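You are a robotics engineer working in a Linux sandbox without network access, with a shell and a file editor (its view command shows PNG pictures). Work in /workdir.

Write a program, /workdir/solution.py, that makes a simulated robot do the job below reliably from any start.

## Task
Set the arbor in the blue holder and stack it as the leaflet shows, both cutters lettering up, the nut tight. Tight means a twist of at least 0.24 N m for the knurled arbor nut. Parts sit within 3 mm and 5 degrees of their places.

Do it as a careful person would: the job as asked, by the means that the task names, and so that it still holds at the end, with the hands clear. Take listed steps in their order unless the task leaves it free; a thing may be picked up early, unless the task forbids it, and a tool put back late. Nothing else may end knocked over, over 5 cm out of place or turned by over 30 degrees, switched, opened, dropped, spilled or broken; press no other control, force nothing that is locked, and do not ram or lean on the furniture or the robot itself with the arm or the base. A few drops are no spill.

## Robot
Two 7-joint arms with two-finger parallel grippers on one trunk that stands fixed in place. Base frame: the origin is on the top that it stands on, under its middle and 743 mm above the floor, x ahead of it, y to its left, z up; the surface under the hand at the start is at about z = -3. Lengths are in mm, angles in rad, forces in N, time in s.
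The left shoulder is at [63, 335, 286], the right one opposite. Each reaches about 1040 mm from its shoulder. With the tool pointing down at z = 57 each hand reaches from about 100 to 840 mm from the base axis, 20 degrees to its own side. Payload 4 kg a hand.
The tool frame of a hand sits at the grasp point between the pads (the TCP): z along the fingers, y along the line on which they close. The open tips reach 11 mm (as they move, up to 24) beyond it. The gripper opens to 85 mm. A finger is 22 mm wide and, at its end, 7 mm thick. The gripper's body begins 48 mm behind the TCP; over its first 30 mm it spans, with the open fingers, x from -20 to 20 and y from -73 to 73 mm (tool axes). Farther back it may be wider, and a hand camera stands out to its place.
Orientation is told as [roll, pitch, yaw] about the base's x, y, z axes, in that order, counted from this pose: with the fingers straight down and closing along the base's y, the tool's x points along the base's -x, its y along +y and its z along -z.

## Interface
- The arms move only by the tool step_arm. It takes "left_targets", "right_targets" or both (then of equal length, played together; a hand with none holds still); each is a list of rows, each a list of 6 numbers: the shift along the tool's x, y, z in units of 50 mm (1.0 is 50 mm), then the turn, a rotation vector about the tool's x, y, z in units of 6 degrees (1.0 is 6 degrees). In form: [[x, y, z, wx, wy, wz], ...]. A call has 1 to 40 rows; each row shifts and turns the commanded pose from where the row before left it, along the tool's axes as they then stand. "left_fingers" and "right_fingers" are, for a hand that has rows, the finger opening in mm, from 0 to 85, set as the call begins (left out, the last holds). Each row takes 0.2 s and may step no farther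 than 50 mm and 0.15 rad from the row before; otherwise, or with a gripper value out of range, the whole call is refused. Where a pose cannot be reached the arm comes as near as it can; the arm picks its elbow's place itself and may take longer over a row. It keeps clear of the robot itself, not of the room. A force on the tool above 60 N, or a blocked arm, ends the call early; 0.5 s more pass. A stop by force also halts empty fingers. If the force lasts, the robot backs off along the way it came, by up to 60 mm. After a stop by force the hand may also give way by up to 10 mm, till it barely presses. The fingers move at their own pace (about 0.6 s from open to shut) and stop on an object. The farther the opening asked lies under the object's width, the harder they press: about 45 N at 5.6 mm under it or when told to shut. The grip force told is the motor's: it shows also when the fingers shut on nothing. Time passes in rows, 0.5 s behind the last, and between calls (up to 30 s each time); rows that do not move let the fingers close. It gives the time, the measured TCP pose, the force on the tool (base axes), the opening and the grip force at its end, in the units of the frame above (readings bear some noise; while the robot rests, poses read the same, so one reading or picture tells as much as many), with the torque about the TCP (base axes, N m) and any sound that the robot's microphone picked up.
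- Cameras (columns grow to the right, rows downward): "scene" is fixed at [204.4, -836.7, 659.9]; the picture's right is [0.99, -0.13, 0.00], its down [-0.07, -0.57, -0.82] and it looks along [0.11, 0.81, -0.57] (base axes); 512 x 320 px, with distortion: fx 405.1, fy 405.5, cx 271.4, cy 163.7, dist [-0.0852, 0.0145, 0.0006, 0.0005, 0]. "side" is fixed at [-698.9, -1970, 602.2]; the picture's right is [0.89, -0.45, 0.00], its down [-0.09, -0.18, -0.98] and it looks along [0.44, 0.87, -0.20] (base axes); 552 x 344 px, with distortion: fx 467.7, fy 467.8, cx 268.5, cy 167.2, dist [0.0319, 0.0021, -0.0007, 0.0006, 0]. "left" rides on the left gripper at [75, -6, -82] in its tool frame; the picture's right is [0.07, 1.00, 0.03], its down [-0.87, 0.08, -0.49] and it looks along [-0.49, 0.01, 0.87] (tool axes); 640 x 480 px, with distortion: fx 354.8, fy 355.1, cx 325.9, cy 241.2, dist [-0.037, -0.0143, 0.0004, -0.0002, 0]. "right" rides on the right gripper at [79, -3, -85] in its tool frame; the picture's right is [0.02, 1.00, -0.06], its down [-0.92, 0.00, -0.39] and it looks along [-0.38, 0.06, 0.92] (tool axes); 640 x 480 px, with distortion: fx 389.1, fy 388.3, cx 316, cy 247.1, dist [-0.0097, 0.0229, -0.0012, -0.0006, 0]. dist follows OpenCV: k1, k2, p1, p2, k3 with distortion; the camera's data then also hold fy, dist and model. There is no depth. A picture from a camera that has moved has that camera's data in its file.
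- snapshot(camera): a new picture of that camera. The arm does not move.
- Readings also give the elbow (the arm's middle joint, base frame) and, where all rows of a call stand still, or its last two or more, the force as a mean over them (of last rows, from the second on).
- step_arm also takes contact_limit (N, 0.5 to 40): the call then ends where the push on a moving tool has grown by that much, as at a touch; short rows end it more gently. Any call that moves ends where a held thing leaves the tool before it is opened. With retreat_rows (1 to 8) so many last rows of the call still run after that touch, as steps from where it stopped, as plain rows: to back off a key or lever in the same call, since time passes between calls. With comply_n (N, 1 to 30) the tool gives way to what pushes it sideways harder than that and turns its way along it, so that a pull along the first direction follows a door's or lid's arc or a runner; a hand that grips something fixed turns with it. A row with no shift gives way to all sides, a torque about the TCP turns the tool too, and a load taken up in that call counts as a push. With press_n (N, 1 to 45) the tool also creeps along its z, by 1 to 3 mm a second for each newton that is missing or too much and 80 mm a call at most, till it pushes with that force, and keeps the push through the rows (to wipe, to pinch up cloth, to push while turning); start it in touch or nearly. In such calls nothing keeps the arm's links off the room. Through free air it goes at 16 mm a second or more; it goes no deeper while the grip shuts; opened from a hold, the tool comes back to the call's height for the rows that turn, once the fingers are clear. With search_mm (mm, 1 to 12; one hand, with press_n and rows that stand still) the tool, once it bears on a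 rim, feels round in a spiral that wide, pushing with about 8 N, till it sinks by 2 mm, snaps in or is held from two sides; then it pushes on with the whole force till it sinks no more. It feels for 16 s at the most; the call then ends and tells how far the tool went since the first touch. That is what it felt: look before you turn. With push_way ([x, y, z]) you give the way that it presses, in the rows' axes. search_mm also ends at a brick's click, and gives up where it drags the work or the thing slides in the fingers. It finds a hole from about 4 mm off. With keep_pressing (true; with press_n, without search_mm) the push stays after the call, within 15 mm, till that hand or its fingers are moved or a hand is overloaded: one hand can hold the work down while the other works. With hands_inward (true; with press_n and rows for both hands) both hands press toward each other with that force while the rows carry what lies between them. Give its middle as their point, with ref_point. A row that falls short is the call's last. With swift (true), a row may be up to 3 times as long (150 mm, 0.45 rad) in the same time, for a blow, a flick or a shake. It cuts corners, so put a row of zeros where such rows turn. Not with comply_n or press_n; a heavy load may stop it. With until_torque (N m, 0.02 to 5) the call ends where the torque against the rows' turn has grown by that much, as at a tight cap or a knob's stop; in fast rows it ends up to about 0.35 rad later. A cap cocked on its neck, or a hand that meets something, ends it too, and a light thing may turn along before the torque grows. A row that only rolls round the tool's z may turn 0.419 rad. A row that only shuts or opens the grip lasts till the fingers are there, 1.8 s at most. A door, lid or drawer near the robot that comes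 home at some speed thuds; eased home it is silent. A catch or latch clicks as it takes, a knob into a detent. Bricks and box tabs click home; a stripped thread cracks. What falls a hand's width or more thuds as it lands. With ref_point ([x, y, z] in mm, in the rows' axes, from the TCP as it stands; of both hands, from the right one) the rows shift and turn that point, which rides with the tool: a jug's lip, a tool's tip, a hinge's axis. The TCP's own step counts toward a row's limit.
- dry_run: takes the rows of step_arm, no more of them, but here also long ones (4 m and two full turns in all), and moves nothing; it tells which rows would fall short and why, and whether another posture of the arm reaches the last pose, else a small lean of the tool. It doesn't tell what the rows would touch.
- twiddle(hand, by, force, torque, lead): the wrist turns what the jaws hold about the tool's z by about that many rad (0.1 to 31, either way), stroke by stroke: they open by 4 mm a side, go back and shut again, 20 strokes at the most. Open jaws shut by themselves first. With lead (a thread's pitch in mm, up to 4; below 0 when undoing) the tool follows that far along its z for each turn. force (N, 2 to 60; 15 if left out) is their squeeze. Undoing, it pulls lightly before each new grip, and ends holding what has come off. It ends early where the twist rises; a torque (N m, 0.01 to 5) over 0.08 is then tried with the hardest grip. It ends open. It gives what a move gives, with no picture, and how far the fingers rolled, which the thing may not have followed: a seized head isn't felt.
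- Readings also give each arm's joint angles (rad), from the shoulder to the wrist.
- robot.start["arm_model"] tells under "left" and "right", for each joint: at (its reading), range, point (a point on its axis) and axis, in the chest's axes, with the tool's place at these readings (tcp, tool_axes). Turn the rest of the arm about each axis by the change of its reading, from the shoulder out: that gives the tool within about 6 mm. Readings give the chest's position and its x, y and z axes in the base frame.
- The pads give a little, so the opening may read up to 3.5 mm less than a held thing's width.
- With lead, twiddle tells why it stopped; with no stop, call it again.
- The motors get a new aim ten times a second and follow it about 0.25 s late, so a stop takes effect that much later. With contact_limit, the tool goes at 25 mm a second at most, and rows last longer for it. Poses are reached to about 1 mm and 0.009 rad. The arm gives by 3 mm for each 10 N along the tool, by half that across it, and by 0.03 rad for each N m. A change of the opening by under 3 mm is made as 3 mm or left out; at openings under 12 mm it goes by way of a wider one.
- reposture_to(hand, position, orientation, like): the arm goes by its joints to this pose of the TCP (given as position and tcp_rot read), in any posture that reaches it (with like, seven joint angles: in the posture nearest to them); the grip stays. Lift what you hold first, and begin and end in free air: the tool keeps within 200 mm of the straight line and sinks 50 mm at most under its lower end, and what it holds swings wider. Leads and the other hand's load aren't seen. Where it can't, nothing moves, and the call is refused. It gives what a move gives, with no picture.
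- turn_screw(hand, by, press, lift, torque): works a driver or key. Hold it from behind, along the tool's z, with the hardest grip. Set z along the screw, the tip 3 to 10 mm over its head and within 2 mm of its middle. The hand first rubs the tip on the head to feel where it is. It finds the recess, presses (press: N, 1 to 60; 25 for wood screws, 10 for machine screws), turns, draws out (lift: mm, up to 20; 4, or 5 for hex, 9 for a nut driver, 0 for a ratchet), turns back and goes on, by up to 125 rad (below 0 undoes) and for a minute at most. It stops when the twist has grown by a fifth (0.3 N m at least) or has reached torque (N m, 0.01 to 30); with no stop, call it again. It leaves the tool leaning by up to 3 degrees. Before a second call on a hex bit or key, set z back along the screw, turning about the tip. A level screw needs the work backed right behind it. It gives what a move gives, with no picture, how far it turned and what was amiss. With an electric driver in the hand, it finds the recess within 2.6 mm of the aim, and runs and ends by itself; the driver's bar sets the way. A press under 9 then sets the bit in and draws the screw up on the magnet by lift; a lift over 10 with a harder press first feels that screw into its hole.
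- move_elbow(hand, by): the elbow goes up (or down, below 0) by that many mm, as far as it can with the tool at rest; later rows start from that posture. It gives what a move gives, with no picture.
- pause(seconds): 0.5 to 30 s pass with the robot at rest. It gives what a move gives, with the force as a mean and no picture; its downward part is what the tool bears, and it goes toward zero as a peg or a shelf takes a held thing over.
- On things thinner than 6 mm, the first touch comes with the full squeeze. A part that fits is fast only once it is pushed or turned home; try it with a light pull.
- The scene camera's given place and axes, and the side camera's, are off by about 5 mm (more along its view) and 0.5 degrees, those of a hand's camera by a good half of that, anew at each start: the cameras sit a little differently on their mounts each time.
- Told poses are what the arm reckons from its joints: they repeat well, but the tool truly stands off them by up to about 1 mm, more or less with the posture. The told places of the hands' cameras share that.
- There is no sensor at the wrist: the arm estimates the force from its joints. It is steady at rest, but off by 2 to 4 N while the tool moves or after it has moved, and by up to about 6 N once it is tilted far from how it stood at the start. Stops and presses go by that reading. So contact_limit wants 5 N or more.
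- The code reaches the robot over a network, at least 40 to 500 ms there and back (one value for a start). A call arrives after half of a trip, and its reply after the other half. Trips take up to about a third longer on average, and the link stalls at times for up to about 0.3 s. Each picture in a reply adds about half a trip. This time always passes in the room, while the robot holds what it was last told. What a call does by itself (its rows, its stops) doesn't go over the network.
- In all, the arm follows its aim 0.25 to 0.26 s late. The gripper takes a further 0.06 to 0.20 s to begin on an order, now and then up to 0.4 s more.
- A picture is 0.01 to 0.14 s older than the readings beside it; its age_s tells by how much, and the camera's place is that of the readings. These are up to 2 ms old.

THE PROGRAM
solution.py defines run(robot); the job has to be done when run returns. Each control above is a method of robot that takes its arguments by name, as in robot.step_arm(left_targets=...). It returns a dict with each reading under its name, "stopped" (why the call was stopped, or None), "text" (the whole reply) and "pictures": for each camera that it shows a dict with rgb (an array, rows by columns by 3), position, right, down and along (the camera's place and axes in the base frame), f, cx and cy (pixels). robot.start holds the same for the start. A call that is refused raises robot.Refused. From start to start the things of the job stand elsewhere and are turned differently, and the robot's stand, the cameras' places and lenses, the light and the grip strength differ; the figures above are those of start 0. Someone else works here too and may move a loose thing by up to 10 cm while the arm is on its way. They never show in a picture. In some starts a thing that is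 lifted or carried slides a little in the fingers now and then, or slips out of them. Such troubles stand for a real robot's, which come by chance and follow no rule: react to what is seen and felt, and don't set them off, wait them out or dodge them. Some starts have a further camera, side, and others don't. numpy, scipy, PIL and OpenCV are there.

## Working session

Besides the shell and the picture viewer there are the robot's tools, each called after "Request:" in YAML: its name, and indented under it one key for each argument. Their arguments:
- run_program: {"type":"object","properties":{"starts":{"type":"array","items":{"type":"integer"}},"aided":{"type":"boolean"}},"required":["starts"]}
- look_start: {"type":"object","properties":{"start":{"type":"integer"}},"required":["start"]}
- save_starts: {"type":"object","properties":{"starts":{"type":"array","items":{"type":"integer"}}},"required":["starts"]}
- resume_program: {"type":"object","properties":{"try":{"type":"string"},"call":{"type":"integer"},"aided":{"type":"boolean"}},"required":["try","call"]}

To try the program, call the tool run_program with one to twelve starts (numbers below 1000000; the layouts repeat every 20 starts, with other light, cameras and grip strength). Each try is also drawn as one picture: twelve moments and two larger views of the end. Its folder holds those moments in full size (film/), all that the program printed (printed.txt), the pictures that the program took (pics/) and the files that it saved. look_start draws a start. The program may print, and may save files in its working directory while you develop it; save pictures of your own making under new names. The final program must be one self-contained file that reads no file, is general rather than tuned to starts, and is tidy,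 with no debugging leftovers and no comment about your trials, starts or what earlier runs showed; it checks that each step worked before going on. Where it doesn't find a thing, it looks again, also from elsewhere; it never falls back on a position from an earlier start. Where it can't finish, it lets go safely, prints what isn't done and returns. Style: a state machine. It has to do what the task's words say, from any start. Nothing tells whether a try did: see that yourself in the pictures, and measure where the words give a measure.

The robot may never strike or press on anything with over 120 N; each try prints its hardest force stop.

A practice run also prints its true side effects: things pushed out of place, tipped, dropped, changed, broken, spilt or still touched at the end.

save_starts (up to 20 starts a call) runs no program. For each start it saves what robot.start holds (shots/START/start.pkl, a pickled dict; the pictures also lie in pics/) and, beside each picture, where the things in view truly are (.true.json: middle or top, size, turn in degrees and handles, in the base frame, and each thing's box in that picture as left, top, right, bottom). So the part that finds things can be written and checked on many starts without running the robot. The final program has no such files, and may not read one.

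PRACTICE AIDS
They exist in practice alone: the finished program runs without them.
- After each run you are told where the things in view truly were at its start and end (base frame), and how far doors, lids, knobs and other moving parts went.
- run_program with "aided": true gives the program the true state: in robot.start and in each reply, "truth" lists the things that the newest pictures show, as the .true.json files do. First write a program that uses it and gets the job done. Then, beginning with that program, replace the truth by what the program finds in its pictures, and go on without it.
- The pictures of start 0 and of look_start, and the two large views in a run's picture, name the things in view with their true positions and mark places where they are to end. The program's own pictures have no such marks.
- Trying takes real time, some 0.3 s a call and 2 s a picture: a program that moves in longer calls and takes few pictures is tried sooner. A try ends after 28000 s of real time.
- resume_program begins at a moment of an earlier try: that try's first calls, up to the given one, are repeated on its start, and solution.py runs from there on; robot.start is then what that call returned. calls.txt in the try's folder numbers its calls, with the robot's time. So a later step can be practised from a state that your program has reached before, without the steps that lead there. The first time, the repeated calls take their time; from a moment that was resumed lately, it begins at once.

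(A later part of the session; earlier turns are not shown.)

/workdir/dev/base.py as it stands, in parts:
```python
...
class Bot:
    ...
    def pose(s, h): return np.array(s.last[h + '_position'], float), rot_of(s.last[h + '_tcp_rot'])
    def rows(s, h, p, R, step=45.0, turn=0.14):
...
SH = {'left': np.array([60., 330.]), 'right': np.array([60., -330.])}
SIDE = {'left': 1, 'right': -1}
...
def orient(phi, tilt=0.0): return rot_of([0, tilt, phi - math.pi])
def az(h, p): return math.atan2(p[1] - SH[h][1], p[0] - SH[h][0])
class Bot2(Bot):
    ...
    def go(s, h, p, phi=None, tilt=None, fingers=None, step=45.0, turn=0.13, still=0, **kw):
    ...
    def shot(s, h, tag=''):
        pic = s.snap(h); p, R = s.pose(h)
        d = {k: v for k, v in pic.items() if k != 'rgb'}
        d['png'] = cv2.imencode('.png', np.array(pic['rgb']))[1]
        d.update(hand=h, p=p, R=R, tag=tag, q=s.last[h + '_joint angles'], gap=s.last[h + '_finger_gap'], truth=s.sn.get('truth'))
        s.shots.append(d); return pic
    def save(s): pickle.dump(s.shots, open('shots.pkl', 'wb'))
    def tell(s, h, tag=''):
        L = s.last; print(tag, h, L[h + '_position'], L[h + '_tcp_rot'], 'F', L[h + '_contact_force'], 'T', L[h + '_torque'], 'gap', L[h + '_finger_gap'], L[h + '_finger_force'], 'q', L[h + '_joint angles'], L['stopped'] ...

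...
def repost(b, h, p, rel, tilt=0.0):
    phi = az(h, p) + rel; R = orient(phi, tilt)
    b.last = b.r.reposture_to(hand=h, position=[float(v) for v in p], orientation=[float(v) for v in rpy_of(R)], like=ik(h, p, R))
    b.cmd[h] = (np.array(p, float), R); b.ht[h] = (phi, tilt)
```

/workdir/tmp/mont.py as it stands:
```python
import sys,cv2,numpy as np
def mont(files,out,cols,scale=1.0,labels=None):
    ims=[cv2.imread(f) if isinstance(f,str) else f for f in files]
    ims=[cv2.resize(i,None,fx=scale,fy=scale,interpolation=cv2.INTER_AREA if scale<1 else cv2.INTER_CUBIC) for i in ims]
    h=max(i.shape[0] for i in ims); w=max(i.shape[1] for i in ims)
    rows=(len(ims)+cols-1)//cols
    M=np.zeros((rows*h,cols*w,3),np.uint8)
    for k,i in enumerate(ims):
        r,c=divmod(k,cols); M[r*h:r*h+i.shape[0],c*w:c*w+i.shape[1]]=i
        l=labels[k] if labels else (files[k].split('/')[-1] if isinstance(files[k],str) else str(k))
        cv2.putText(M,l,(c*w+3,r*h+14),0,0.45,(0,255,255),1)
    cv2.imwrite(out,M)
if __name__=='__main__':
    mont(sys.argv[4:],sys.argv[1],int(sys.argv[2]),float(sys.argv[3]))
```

View /workdir/tmp/m1.png

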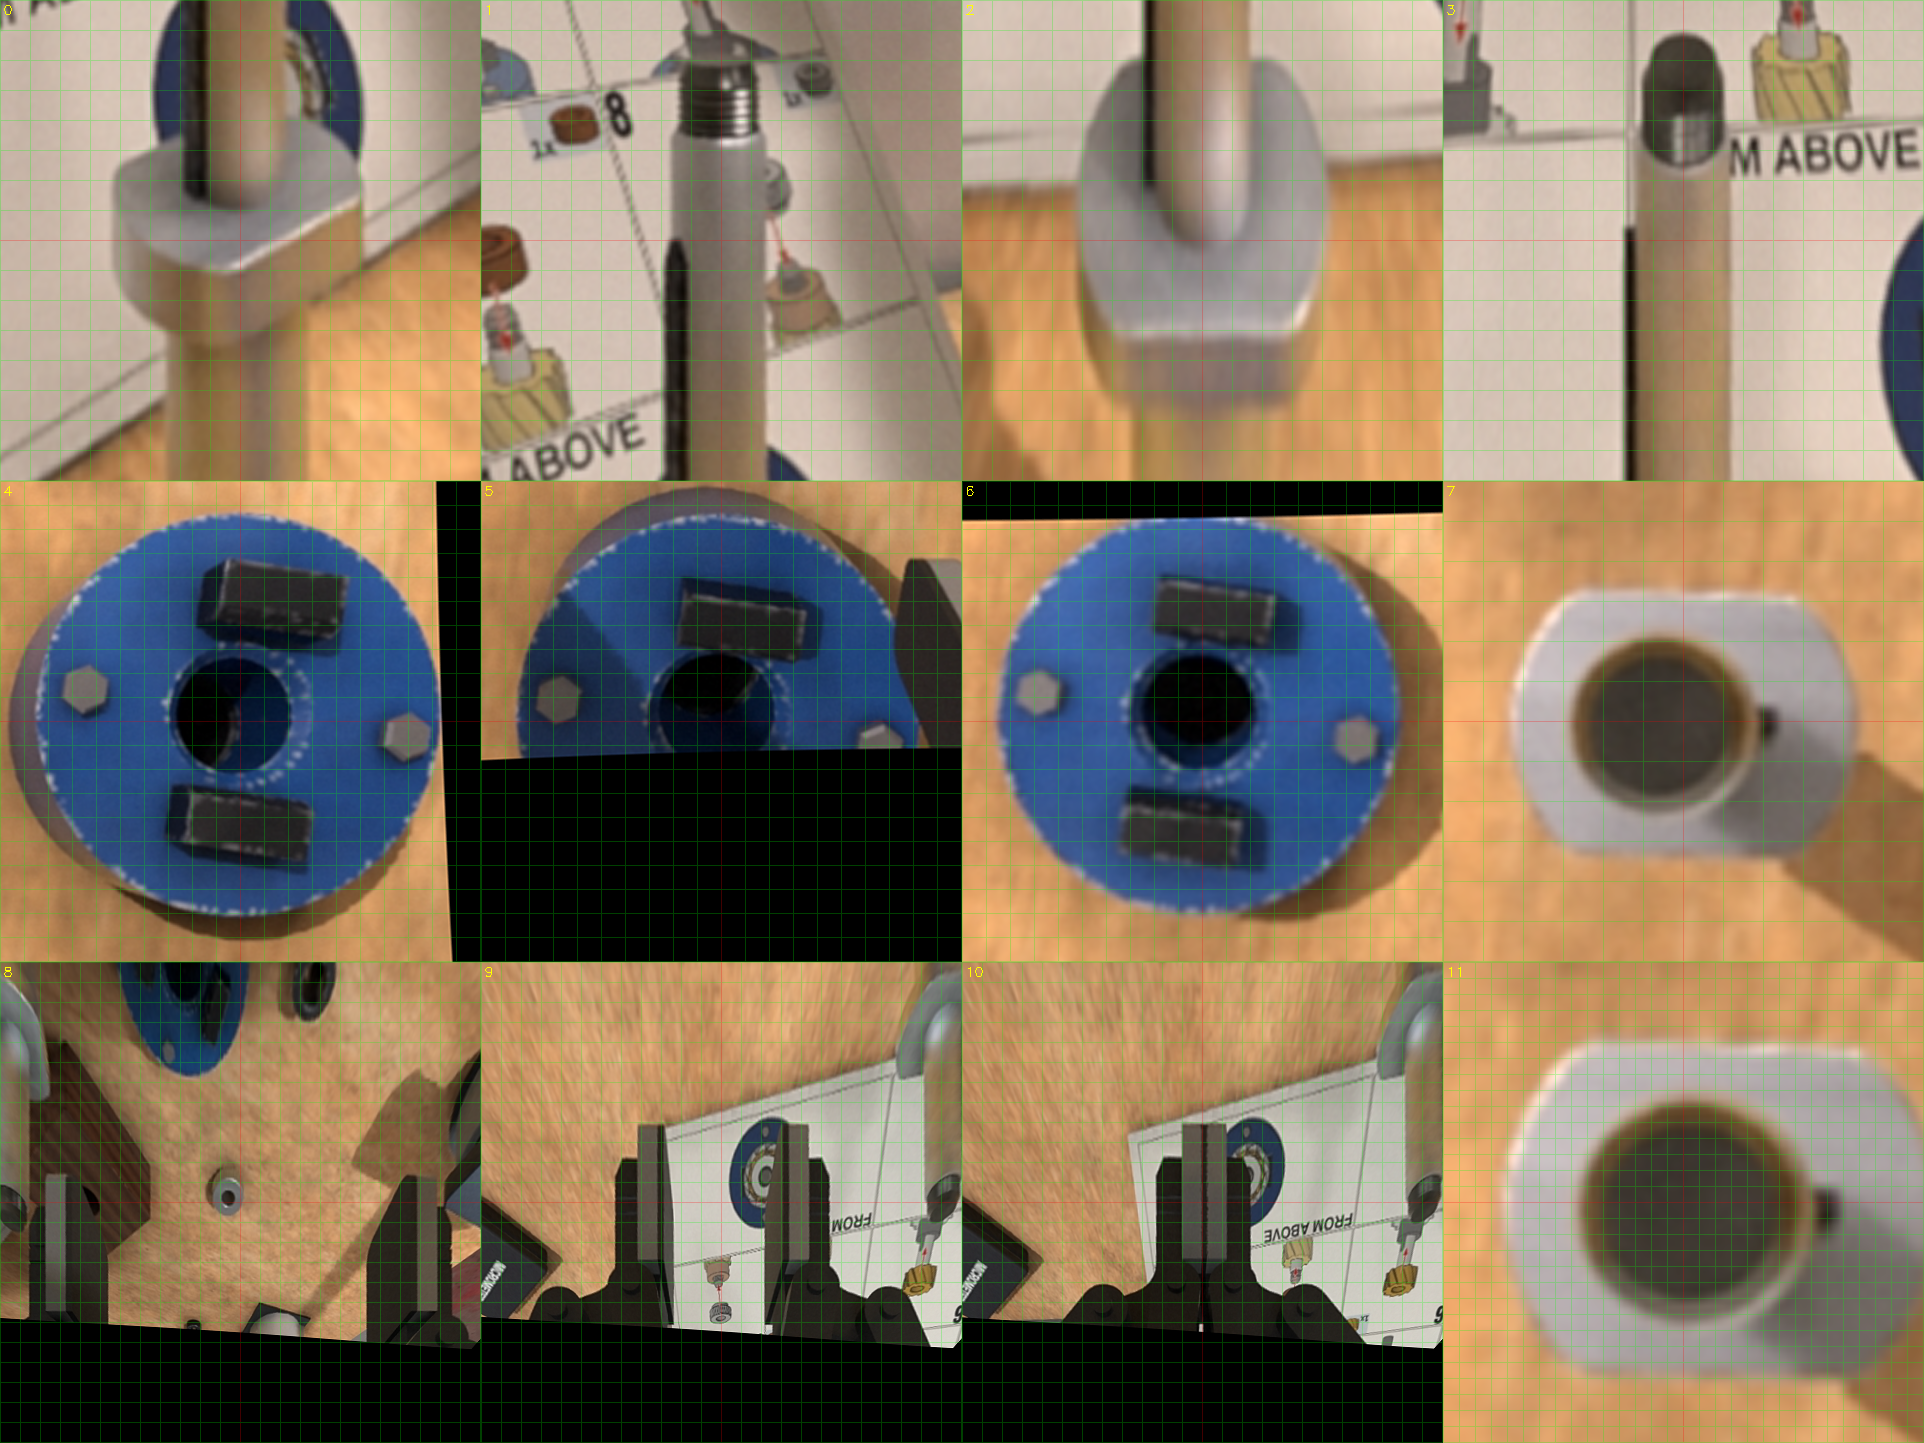

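```bash
cd /workdir; cat dev/base.py > solution.py; cat >> solution.py <<'E'
def run(robot):
    b = Bot2(robot); D=math.radians
    PARK = {'left': [300, 330, 420], 'right': [260, -330, 420]}
    for h in SH:
        b.go(h, PARK[h], az(h, PARK[h]) - SIDE[h] * 1.4)
        repost(b, h, PARK[h], - SIDE[h] * 1.4)
    h='left'; z0=-2.8
    for gap,tilt in ((85,0),(60,0),(44,0),(28,0),(28,0.6)):
        b.go(h,[300,300,60],-1.4,tilt,fingers=gap,still=2); b.tell(h,'pre')
        b.go(h,[300,300,0],step=3,contact_limit=6); b.tell(h,f'touch {gap} {tilt}')
        if gap==85: print(b.last['text'])
        b.go(h,[300,300,60])
    b.go(h,[300,300,300],-1.4,0)
    A=np.array([381.7,52.5]); H=np.array([287.6,41.5])
    phi=D(88-180)
    b.go(h,[*A,280],phi,0,fingers=45,still=2); b.shot(h,'arbor above')
    b.go(h,[*A,z0+196],still=2); b.shot(h,'arbor at')
    b.go(h,[*A,z0+196],fingers=0); b.tell(h,'grip'); b.shot(h,'arbor gripped')
    b.go(h,[*A,z0+196+50],still=3); b.tell(h,'lift'); b.shot(h,'arbor lifted')
    b.go(h,[*H,z0+196+50],phi-D(6),still=3); b.shot(h,'arbor over')
    b.go(h,[*H,z0+196+30],still=3); b.shot(h,'arbor over'); b.tell(h,'over')
    for z in (20,0,-40,-55,-60,-75):
        b.go(h,[*H,z0+196+z],step=5,contact_limit=12,still=2); b.tell(h,f'in {z}')
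        if b.last['stopped']: break
    b.shot(h,'arbor in')
    p=b.cmd[h][0]; b.go(h,p,fingers=45); b.go(h,[*H,220],still=2); b.shot(h,'arbor set')
    b.save()
E
```

```text
(no output)
```

Request:
run_program:
  starts: [1]
  aided: true

```text
start 1: the program ran to its end; ended at 76 s after 42 calls; force stops 0; side effects: none; picture: runs/009_start1/film.png
truly, at the start (base frame, mm): stub arbor middle [382.0, 52.0, 102.0], turned 88.0 degrees; short collar middle [206.0, 367.0, 3.0], turned 107.0 degrees; large slab cutter middle [232.0, -283.0, 10.0], turned 48.0 degrees; long collar middle [204.0, 21.0, 7.0], turned 159.0 degrees; small slab cutter middle [4.0, -106.0, 7.0], turned 129.0 degrees; running bush middle [304.0, -41.0, 4.0], turned 45.0 degrees; knurled arbor nut middle [217.0, 152.0, 6.0], turned -172.0 degrees; leaflet middle [555.0, 64.0, 132.0], turned -89.0 degrees; arbor block middle [360.0, 173.0, 24.0], turned -39.0 degrees; micrometer case middle [542.0, -418.0, 13.0], turned -64.0 degrees
truly, at the end (base frame, mm): stub arbor middle [287.0, 41.0, 30.0], turned 82.0 degrees; short collar middle [206.0, 367.0, 3.0], turned 107.0 degrees; large slab cutter middle [232.0, -283.0, 10.0], turned 48.0 degrees; long collar middle [204.0, 21.0, 7.0], turned 159.0 degrees; small slab cutter middle [4.0, -106.0, 7.0], turned 129.0 degrees; running bush middle [304.0, -41.0, 4.0], turned 45.0 degrees; knurled arbor nut middle [217.0, 152.0, 6.0], turned -172.0 degrees; arbor block middle [360.0, 173.0, 24.0], turned -39.0 degrees; leaflet middle [555.0, 64.0, 132.0], turned -89.0 degrees
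): the force on the tool changed by as much as was asked; the commanded pose now lies on the row's line, as far along as the tool got 
pre left [299.3, 299.7, 60.2] [0.002, 0.595, 1.742] F [-0.5, -0.3, 0.4] T [0.31, -0.11, -0.06] gap 28.3 0.0 q [-1.152, 0.792, -0.782, 2.475, -0.147, 0.253, 2.033] None 
MOVE left [300. 300.   0.] [299.8 300.   22.7] stopped in row 14 (left hand): the force on the tool changed by as much as was asked; the commanded pose now lies on the row's line, as far along as the tool got
touch 28 0.6 left [299.8, 300.0, 22.7] [0.0, 0.595, 1.742] F [-1.5, -1.2, 1.6] T [0.44, -0.32, -0.02] gap 28.3 0.4 q [-1.093, 0.92, -0.695, 2.48, -0.094, 0.12, 2.051] stopped in row 14 (left hand): the force on the tool changed by as much as was asked; the commanded pose now lies on the row's line, as far along as the tool got 
grip left [381.4, 52.4, 193.9] [0.0, 0.004, 1.536] F [-0.3, -1.5, 1.1] T [0.14, -0.24, 0.05] gap 16.1 44.7 q [-1.721, -0.674, -1.909, 1.731, -0.677, 1.236, 1.59] None 
lift left [381.3, 53.1, 244.0] [0.001, 0.004, 1.536] F [1.4, -0.8, -7.1] T [0.0, 0.02, -0.17] gap 16.1 45.2 q [-1.693, -0.616, -1.857, 1.639, -0.607, 1.351, 1.532] None 
over left [287.2, 41.6, 223.2] [-0.002, -0.002, 1.438] F [-0.1, -1.2, -5.8] T [0.22, -0.05, 0.04] gap 16.1 45.1 q [-1.365, -0.541, -1.78, 1.854, -0.564, 1.222, 1.468] None 
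in 20 left [287.1, 41.7, 213.8] [-0.002, 0.0, 1.438] F [-1.0, -1.1, -5.8] T [0.02, -0.04, 0.14] gap 16.1 44.8 q [-1.377, -0.552, -1.794, 1.873, -0.581, 1.197, 1.484] None 
in 0 left [287.8, 41.7, 193.9] [-0.002, -0.002, 1.438] F [0.0, -1.4, -5.2] T [0.21, 0.07, 0.08] gap 16.1 45.1 q [-1.403, -0.578, -1.827, 1.908, -0.616, 1.15, 1.515] None 
in -40 left [288.0, 41.2, 153.8] [-0.002, -0.002, 1.438] F [-0.5, -1.9, -4.7] T [0.27, -0.05, 0.01] gap 16.1 43.7 q [-1.457, -0.635, -1.899, 1.972, -0.698, 1.058, 1.583] None 
in -55 left [287.5, 41.6, 138.5] [-0.002, 0.0, 1.438] F [0.3, -0.7, -5.8] T [-0.07, 0.0, 0.06] gap 16.1 44.7 q [-1.478, -0.656, -1.927, 1.997, -0.733, 1.021, 1.613] None 
in -60 left [287.4, 41.2, 133.8] [-0.002, -0.002, 1.438] F [-0.6, -1.5, -5.7] T [0.26, -0.17, 0.09] gap 16.1 45.1 q [-1.485, -0.665, -1.937, 2.002, -0.745, 1.012, 1.62] None 
MOVE left [287.6  41.5 118.2] [287.6  41.1 121.8] None
in -75 left [287.6, 41.1, 121.8] [-0.002, 0.0, 1.436] F [-2.0, 0.8, 3.3] T [0.23, -0.18, 0.04] gap 16.1 45.0 q [-1.504, -0.684, -1.962, 2.016, -0.775, 0.986, 1.646] None 
MOVE left [287.6  41.1 121.8] [287.5  41.1 118.7] None
```

```bash
cd /workdir; grep -E "^touch" runs/009_start1/printed.txt | cut -c1-130; cp runs/009_start1/shots.pkl data/e1.pkl; python3 tmp/mont.py tmp/m1.png 4 0.75 $(ls runs/009_start1/pics/*.png | grep -v 000_ )
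```

```text
touch 85 0 left [299.9, 299.9, 7.9] [-0.001, 0.002, 1.74] F [-0.3, -1.0, 0.8] T [0.24, -0.07, -0.04] gap 85.3 0.4 q [0.113, 0.606,
touch 60 0 left [298.6, 299.8, 16.1] [0.0, -0.005, 1.74] F [-0.8, -2.2, 1.4] T [0.41, -0.1, -0.18] gap 60.3 0.2 q [0.129, 0.572, 0
touch 44 0 left [301.3, 300.3, 19.1] [-0.002, 0.003, 1.747] F [-1.4, -1.7, 1.1] T [0.15, -0.32, -0.04] gap 44.5 0.5 q [0.105, 0.56
touch 28 0 left [300.2, 300.2, 20.8] [0.005, 0.004, 1.738] F [-0.3, -1.9, 0.7] T [0.27, 0.08, 0.09] gap 28.3 0.0 q [0.093, 0.553, 
touch 28 0.6 left [299.8, 300.0, 22.7] [0.0, 0.595, 1.742] F [-1.5, -1.2, 1.6] T [0.44, -0.32, -0.02] gap 28.3 0.4 q [-1.093, 0.92
```

View /workdir/tmp/m1.png

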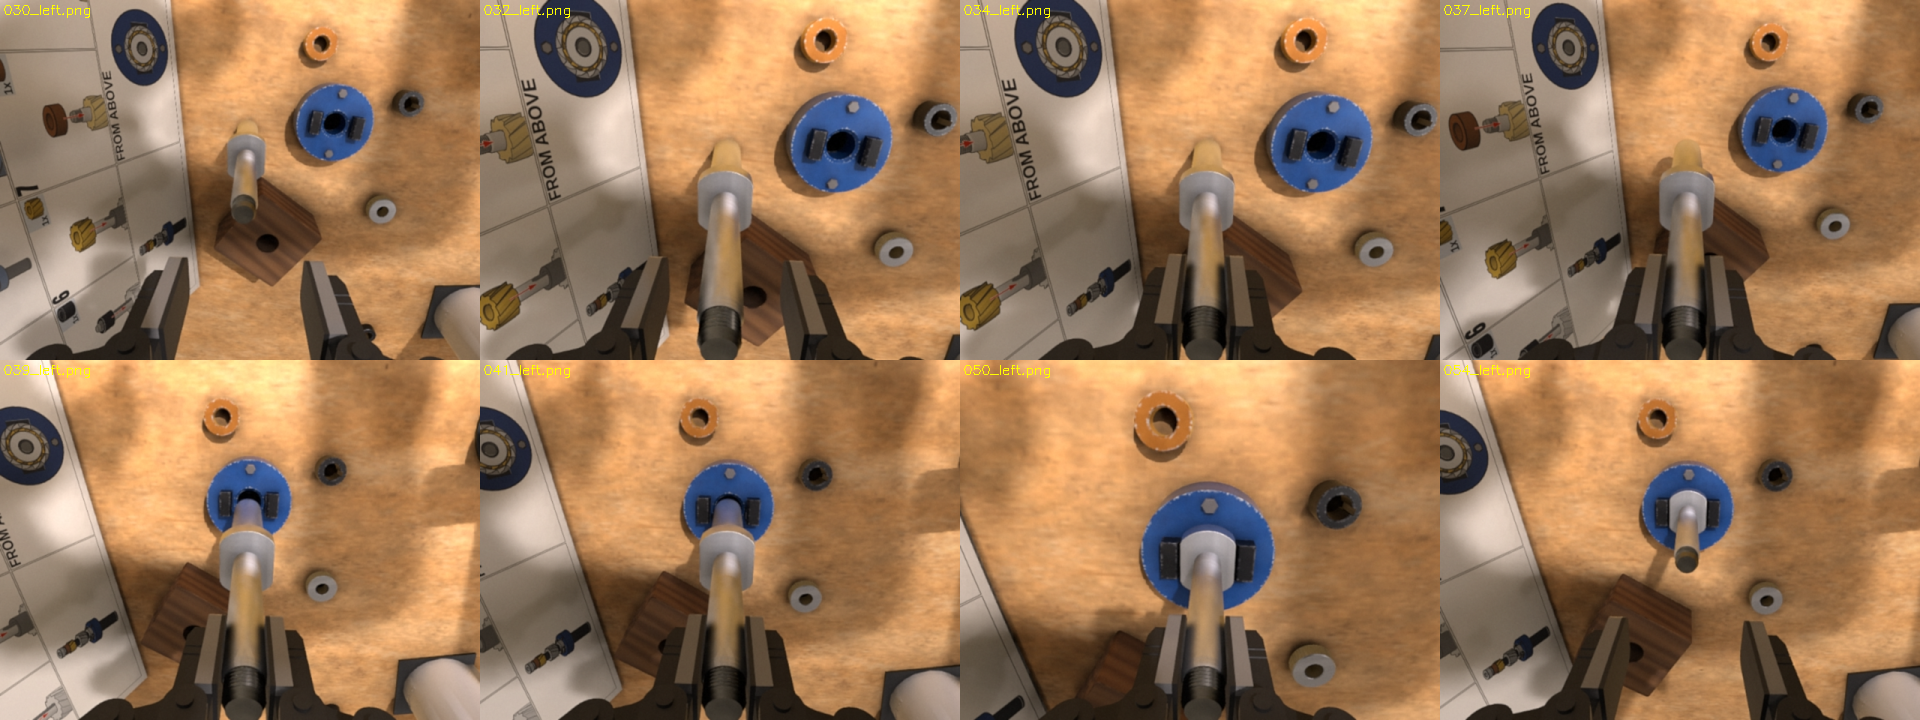

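```bash
cd /workdir; cat dev/base.py > solution.py; cat >> solution.py <<'E'
def reach(g): return float(np.interp(g,[0,28,44,60,85],[24,23.6,21.9,18.9,10.7]))
def run(robot):
    b = Bot2(robot); D=math.radians
    z0=-2.8; H=np.array([287.4,41.2]); tilt=0.62
    for h,c,kw,dia,ht,seat,phi in (('left',(206,367),107,28,12,32,-1.9),('right',(232,-283),48,50,25,44,1.9)):
        def tcp(c,zb,phi):
            R=orient(phi,tilt); u=np.array([math.cos(phi),math.sin(phi),0])
            return np.array([*c,zb+1.0])-u*(5 if ht<15 else 8)-R@[-11,0,reach(dia)]
        b.go(h,tcp(c,200,phi),phi,tilt,fingers=dia+20); b.tell(h)
        b.go(h,tcp(c,z0+60,phi),still=2); b.shot(h,'above')
        b.go(h,tcp(c,z0,phi),step=10,still=2); b.shot(h,'at');b.tell(h)
        b.go(h,tcp(c,z0,phi),fingers=0); b.tell(h,'grip')
        b.go(h,tcp(c,z0+160,phi),still=2); b.shot(h,'held');b.tell(h)
        phi+=D(82-kw)
        b.go(h,tcp(H,z0+160,phi),phi)
        b.go(h,tcp(H,z0+143,phi),phi,still=2); b.shot(h,'over');b.tell(h,'over')
        for z in (128,114,100,70,seat+8,seat-2):
            b.go(h,tcp(H,z0+z,phi),step=5,contact_limit=12,still=2); b.tell(h,f'in {z} {tcp(H,z0+z,phi).round(1)}')
            if z in(114,70) or z<seat or b.last['stopped']: b.shot(h,'in')
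            if b.last['stopped']: break
        p=b.cmd[h][0]; b.go(h,p,fingers=dia+16); b.go(h,p+[0,0,130],still=2); b.shot(h,'set')
        P=[300,330*SIDE[h],420]; b.go(h,P,az(h,P)-SIDE[h]*1.4,0)
    b.save()
E
```

```text
(no output)
```

Request:
resume_program:
  try: "009_start1"
  call: 42
  aided: true

```text
start 1: the program ran to its end; ended at 142 s after 49 calls; force stops 0; side effects: none; picture: runs/010_start1/film.png
truly, at the start (base frame, mm): stub arbor middle [382.0, 52.0, 102.0], turned 88.0 degrees; short collar middle [206.0, 367.0, 3.0], turned 107.0 degrees; large slab cutter middle [232.0, -283.0, 10.0], turned 48.0 degrees; long collar middle [204.0, 21.0, 7.0], turned 159.0 degrees; small slab cutter middle [4.0, -106.0, 7.0], turned 129.0 degrees; running bush middle [304.0, -41.0, 4.0], turned 45.0 degrees; knurled arbor nut middle [217.0, 152.0, 6.0], turned -172.0 degrees; leaflet middle [555.0, 64.0, 132.0], turned -89.0 degrees; arbor block middle [360.0, 173.0, 24.0], turned -39.0 degrees; micrometer case middle [542.0, -418.0, 13.0], turned -64.0 degrees
truly, at the end (base frame, mm): stub arbor middle [287.0, 41.0, 30.0], turned 82.0 degrees; short collar middle [287.0, 41.0, 41.0], turned 83.0 degrees; large slab cutter middle [287.0, 41.0, 60.0], turned 82.0 degrees; long collar middle [204.0, 21.0, 7.0], turned 159.0 degrees; small slab cutter middle [4.0, -106.0, 7.0], turned 129.0 degrees; running bush middle [304.0, -41.0, 4.0], turned 45.0 degrees; knurled arbor nut middle [217.0, 152.0, 6.0], turned -172.0 degrees; arbor block middle [360.0, 173.0, 24.0], turned -39.0 degrees
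y as much as was asked; the commanded pose now lies on the row's line, as far along as the tool got 
 right [235.2, -293.0, 223.8] [-0.003, 0.627, -1.246] F [-0.9, 0.6, -1.9] T [0.09, -0.15, -0.2] gap 69.9 0.1 q [-0.012, 0.133, 0.579, 2.271, -0.442, 1.321, 2.737] None 
 right [235.2, -292.9, 21.3] [0.002, 0.62, -1.241] F [-1.8, 0.6, -1.3] T [0.03, -0.25, -0.31] gap 69.9 0.1 q [-0.653, 0.787, -0.173, 2.445, -0.649, 0.476, 3.063] None 
grip right [235.6, -293.1, 21.4] [0.002, 0.618, -1.241] F [-1.4, 0.7, -1.7] T [0.05, -0.24, -0.36] gap 49.7 44.3 q [-0.651, 0.787, -0.173, 2.445, -0.648, 0.478, 3.061] None 
 right [235.2, -293.7, 182.1] [0.0, 0.618, -1.241] F [-0.5, -0.5, -4.2] T [0.37, -0.19, -0.42] gap 49.7 44.4 q [-0.768, 0.241, -0.288, 2.321, -0.394, 1.089, 2.648] None 
over right [296.4, 33.9, 164.3] [-0.002, 0.619, -0.648] F [-1.0, -0.5, -3.9] T [0.22, 0.02, -0.28] gap 49.7 44.9 q [0.23, 0.665, -0.555, 1.744, -0.328, 0.981, 1.993] None 
in 128 [296.3  34.5 149.5] right [296.2, 34.3, 149.2] [-0.002, 0.619, -0.648] F [-0.6, -0.3, -4.2] T [0.19, -0.03, -0.17] gap 49.7 44.3 q [0.234, 0.693, -0.553, 1.758, -0.323, 0.942, 2.005] None 
in 114 [296.3  34.5 135.5] right [295.8, 34.5, 135.1] [-0.002, 0.618, -0.647] F [0.0, -0.4, -3.1] T [0.01, 0.03, -0.08] gap 49.7 44.3 q [0.237, 0.717, -0.55, 1.77, -0.318, 0.909, 2.016] None 
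in 100 [296.3  34.5 121.5] right [295.7, 34.6, 122.0] [-0.002, 0.618, -0.647] F [0.1, 0.2, -3.6] T [0.16, -0.26, 0.0] gap 49.7 44.9 q [0.239, 0.744, -0.548, 1.78, -0.312, 0.876, 2.028] None 
in 70 [296.3  34.5  91.5] right [296.0, 34.6, 91.5] [-0.002, 0.618, -0.647] F [-1.8, 1.0, -3.2] T [-0.08, -0.32, -0.13] gap 49.7 44.7 q [0.244, 0.806, -0.541, 1.796, -0.3, 0.808, 2.053] None 
in 52 [296.3  34.5  73.5] right [295.7, 34.8, 73.1] [-0.002, 0.618, -0.647] F [-0.3, 0.4, -3.3] T [-0.06, -0.04, -0.12] gap 49.7 44.2 q [0.248, 0.845, -0.538, 1.803, -0.291, 0.766, 2.065] None 
MOVE right [296.26335904  34.48744422  63.4997117 ] [296.   34.8  71.5] stopped in row 3 (right hand): the force on the tool changed by as much as was asked; the commanded pose now lies on the row's line, as far along as the tool got
in 42 [296.3  34.5  63.5] right [296.0, 34.8, 71.5] [-0.002, 0.618, -0.647] F [-0.8, 0.2, -4.2] T [0.13, 0.0, -0.23] gap 49.7 44.5 q [0.246, 0.85, -0.539, 1.805, -0.288, 0.763, 2.065] stopped in row 3 (right hand): the force on the tool changed by as much as was asked; the commanded pose now lies on the row's line, as far along as the tool got
```

```bash
cd /workdir; grep -v MOVE runs/010_start1/printed.txt | grep left | sed 's/ q \[.*\]//' | cut -c1-170; cp runs/010_start1/shots.pkl data/e2.pkl; python3 tmp/mont.py tmp/m1.png 4 0.7 $(ls runs/010_start1/pics/*.png | tail -16 )
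```

```text
 left [209.3, 375.4, 226.9] [-0.003, 0.618, 1.243] F [0.5, -1.4, 0.3] T [0.26, 0.0, -0.24] gap 48.4 0.0 None 
 left [210.0, 376.2, 24.3] [0.0, 0.616, 1.243] F [0.6, -0.7, 1.3] T [0.24, -0.03, -0.14] gap 48.4 0.1 None 
grip left [210.1, 376.3, 24.4] [-0.002, 0.616, 1.243] F [0.9, -0.7, 1.5] T [0.21, -0.04, -0.14] gap 27.6 45.0 None 
 left [209.9, 375.7, 185.2] [0.0, 0.616, 1.243] F [-1.1, -0.2, -0.3] T [0.39, -0.18, -0.13] gap 27.6 44.8 None 
over left [294.8, 48.8, 167.4] [0.002, 0.618, 0.808] F [0.7, 0.3, -0.2] T [0.07, 0.17, -0.11] gap 27.6 44.8 None 
in 128 [294.2  48.2 151.8] left [294.4, 48.6, 152.0] [0.002, 0.618, 0.808] F [-0.3, -0.1, 0.7] T [0.26, 0.02, -0.1] gap 27.6 44.9 None 
in 114 [294.2  48.2 137.8] left [294.5, 48.2, 137.8] [0.003, 0.618, 0.808] F [0.3, 0.3, 0.5] T [0.16, -0.03, -0.16] gap 27.6 45.0 None 
in 100 [294.2  48.2 123.8] left [294.5, 48.0, 124.1] [0.003, 0.618, 0.808] F [-1.5, -0.4, -0.6] T [0.09, -0.2, 0.05] gap 27.6 44.9 None 
in 70 [294.2  48.2  93.8] left [294.8, 47.9, 93.8] [0.003, 0.618, 0.808] F [-0.4, 0.2, 0.9] T [0.26, -0.03, -0.06] gap 27.6 45.1 None 
in 40 [294.2  48.2  63.8] left [294.4, 47.9, 63.9] [0.002, 0.618, 0.808] F [-1.0, 0.3, 0.6] T [0.27, -0.19, 0.09] gap 27.6 44.7 None 
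in 30 [294.2  48.2  53.8] left [294.2, 47.6, 62.6] [0.002, 0.618, 0.808] F [0.5, 0.4, -0.5] T [0.12, 0.16, -0.04] gap 27.6 44.9 stopped in row 3 (left hand): the force on
```

View /workdir/tmp/m1.png

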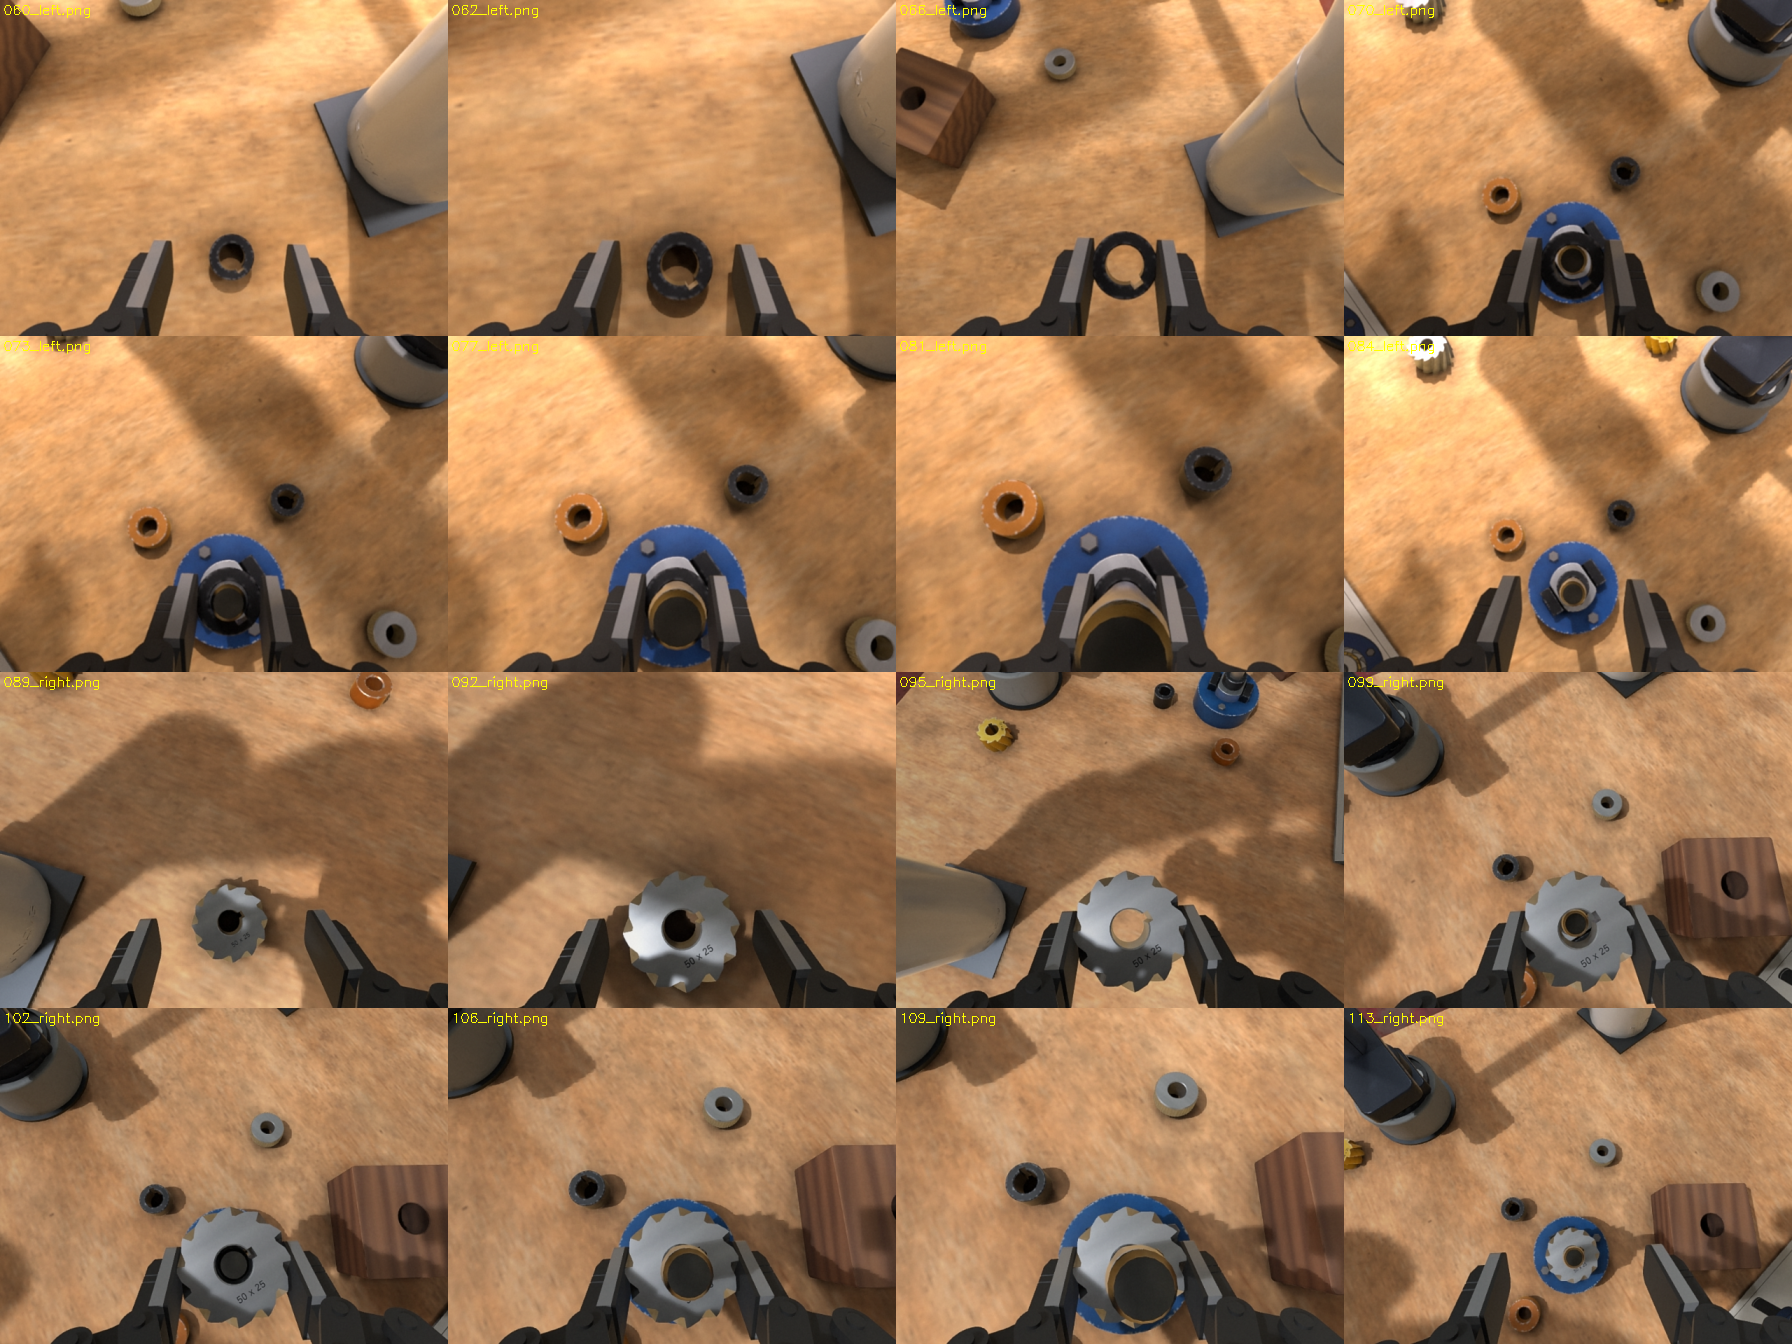

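```bash
cd /workdir; tail -2 runs/010_start1/calls.txt; cat dev/base.py > solution.py; cat >> solution.py <<'E'
def reach(g): return float(np.interp(g,[0,28,44,60,85],[24,23.6,21.9,18.9,10.7]))
def dry(b,h,way):
    pa,Ra=b.cmd[h]; rows=[]
    for pb,Rb in way:
        pb=np.array(pb,float)
        rows.append([float(v) for v in np.r_[Ra.T @ (pb - pa) / 50, Rot.from_matrix(Ra.T @ Rb).as_rotvec() / math.radians(6)]]); pa, Ra = pb, Rb
    return b.r.dry_run(**{h+'_targets':rows})
def run(robot):
    b = Bot2(robot); D=math.radians
    z0=-2.8; H=np.array([287.4,41.2]); tilt=0
    r=dry(b,'right',[([200,-100,300],orient(1,0)),([200,-100,30],orient(1,0))]); print(r)
    for phi in (-0.8,0,0.8,1.6,2.4,3.14,4):
        r=dry(b,'right',[([150,-110,330],orient(1.4,0)),([4,-106,200],orient(phi,0)),([4,-106,100],orient(phi,0)),([4,-106,25],orient(phi,0))]); print(phi,r if phi==0 else r['text'])
    for phi,t in ((3.14,0.3),(3.14,0.6),(3.8,0.4),(0,0.3),(0,0.6)):
        r=dry(b,'right',[([150,-110,330],orient(1.4,0)),([4,-106,200],orient(phi,t)),([4,-106,100],orient(phi,t)),([4,-106,25],orient(phi,t))]); print(phi,t,r['text'])
    for h,c,kw,dia,ht,seat,phi in (('right',(204,21),159,28,19,75,2.9),):
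        def tcp(c,zb,phi): return np.array([*c,zb+3.0+reach(dia)])
        b.go(h,tcp(c,200,phi),phi,tilt,fingers=dia+20)
        b.go(h,tcp(c,z0,phi),step=10,still=2); b.shot(h,'at');b.tell(h)
        b.go(h,tcp(c,z0,phi),fingers=0); b.tell(h,'grip')
        b.go(h,tcp(c,z0+160,phi),still=2); b.shot(h,'held');b.tell(h)
        phi+=D(82-kw)
        b.go(h,tcp(H,z0+160,phi),phi)
        for e,dx in ((0,1),(0,2),(0,3),(0,4),(3,0),(-3,0),(6,0),(-6,0),(10,0),(-10,0),(16,0),(30,0),(0,0)):
            HH=H+[dx,0]
            b.go(h,tcp(HH,z0+143,phi),phi+D(e),still=2)
            b.go(h,tcp(HH,z0+95,phi),step=4,contact_limit=15,still=2); b.tell(h,f'in {e} {dx} {b.pose(h)[0][2]-tcp(H,z0,0)[2]:.1f}')
            b.go(h,b.cmd[h][0]*[1,1,0]+[0,0,tcp(HH,z0+143,phi)[2]])
        b.shot(h,'over')
        b.go(h,tcp(H,z0+seat-3,phi),step=5,contact_limit=12,still=2); b.tell(h)
        p=b.cmd[h][0]; b.go(h,p,fingers=dia+16); b.go(h,p+[0,0,130],still=2); b.shot(h,'set')
    b.save()
E
```

```text
90 138.9 s snapshot
91 141.8 s step_arm
```

Request:
resume_program:
  try: "010_start1"
  call: 91
  aided: true

```text
start 1: the program ran to its end; ended at 246 s after 66 calls; force stops 0; side effects: none; picture: runs/011_start1/film.png
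truly, at the start (base frame, mm): stub arbor middle [382.0, 52.0, 102.0], turned 88.0 degrees; short collar middle [206.0, 367.0, 3.0], turned 107.0 degrees; large slab cutter middle [232.0, -283.0, 10.0], turned 48.0 degrees; long collar middle [204.0, 21.0, 7.0], turned 159.0 degrees; small slab cutter middle [4.0, -106.0, 7.0], turned 129.0 degrees; running bush middle [304.0, -41.0, 4.0], turned 45.0 degrees; knurled arbor nut middle [217.0, 152.0, 6.0], turned -172.0 degrees; leaflet middle [555.0, 64.0, 132.0], turned -89.0 degrees; arbor block middle [360.0, 173.0, 24.0], turned -39.0 degrees; micrometer case middle [542.0, -418.0, 13.0], turned -64.0 degrees
truly, at the end (base frame, mm): stub arbor middle [287.0, 41.0, 30.0], turned 81.0 degrees; large slab cutter middle [287.0, 41.0, 60.0], turned 81.0 degrees; long collar middle [288.0, 40.0, 82.0], turned 83.0 degrees; small slab cutter middle [4.0, -106.0, 7.0], turned 129.0 degrees; running bush middle [304.0, -41.0, 4.0], turned 45.0 degrees; knurled arbor nut middle [217.0, 152.0, 6.0], turned -172.0 degrees; arbor block middle [360.0, 173.0, 24.0], turned -39.0 degrees; leaflet middle [555.0, 64.0, 132.0], turned -89.0 degrees
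.3  41.2 130.8] stopped in row 12 (right hand): the force on the tool changed by as much as was asked; the commanded pose now lies on the row's line, as far along as the tool got
in 10 0 107.0 right [287.3, 41.2, 130.8] [0.004, 0.0, -1.417] F [-1.8, -0.9, 0.7] T [0.19, -0.27, -0.08] gap 28.1 44.1 q [0.695, 0.562, -0.476, 1.798, 0.332, 0.86, 0.398] stopped in row 12 (right hand): the force on the tool changed by as much as was asked; the commanded pose now lies on the row's line, as far along as the tool got 
MOVE right [287.4  41.2 118.8] [287.4  41.7 128.9] stopped in row 12 (right hand): the force on the tool changed by as much as was asked; the commanded pose now lies on the row's line, as far along as the tool got
in -10 0 105.1 right [287.4, 41.7, 128.9] [-0.003, -0.002, -1.751] F [-1.6, 0.0, 1.0] T [0.11, -0.19, -0.1] gap 28.1 44.8 q [0.745, 0.553, -0.396, 1.798, 0.269, 0.848, 0.122] stopped in row 12 (right hand): the force on the tool changed by as much as was asked; the commanded pose now lies on the row's line, as far along as the tool got 
MOVE right [287.4  41.2 118.8] [287.1  41.3 132.3] stopped in row 12 (right hand): the force on the tool changed by as much as was asked; the commanded pose now lies on the row's line, as far along as the tool got
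in 16 0 108.5 right [287.1, 41.3, 132.3] [-0.002, 0.0, -1.311] F [-2.5, 0.7, 1.9] T [0.03, -0.35, -0.03] gap 28.1 44.8 q [0.672, 0.567, -0.508, 1.792, 0.346, 0.873, 0.492] stopped in row 12 (right hand): the force on the tool changed by as much as was asked; the commanded pose now lies on the row's line, as far along as the tool got 
MOVE right [287.4  41.2 118.8] [287.3  41.  132.5] stopped in row 12 (right hand): the force on the tool changed by as much as was asked; the commanded pose now lies on the row's line, as far along as the tool got
in 30 0 108.7 right [287.3, 41.0, 132.5] [0.003, 0.002, -1.059] F [-1.8, 1.4, 2.0] T [-0.11, -0.27, -0.13] gap 28.1 45.1 q [0.632, 0.578, -0.569, 1.796, 0.394, 0.878, 0.698] stopped in row 12 (right hand): the force on the tool changed by as much as was asked; the commanded pose now lies on the row's line, as far along as the tool got 
in 0 0 95.4 right [287.5, 40.6, 119.2] [0.0, 0.0, -1.585] F [-3.5, 2.5, 1.0] T [0.04, -0.28, -0.1] gap 28.1 44.5 q [0.724, 0.572, -0.429, 1.812, 0.312, 0.824, 0.251] None 
 right [287.7, 41.1, 97.8] [0.0, 0.0, -1.585] F [-3.3, 2.4, 3.0] T [0.15, -0.18, -0.23] gap 28.1 44.9 q [0.738, 0.611, -0.41, 1.833, 0.335, 0.766, 0.23] None
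```

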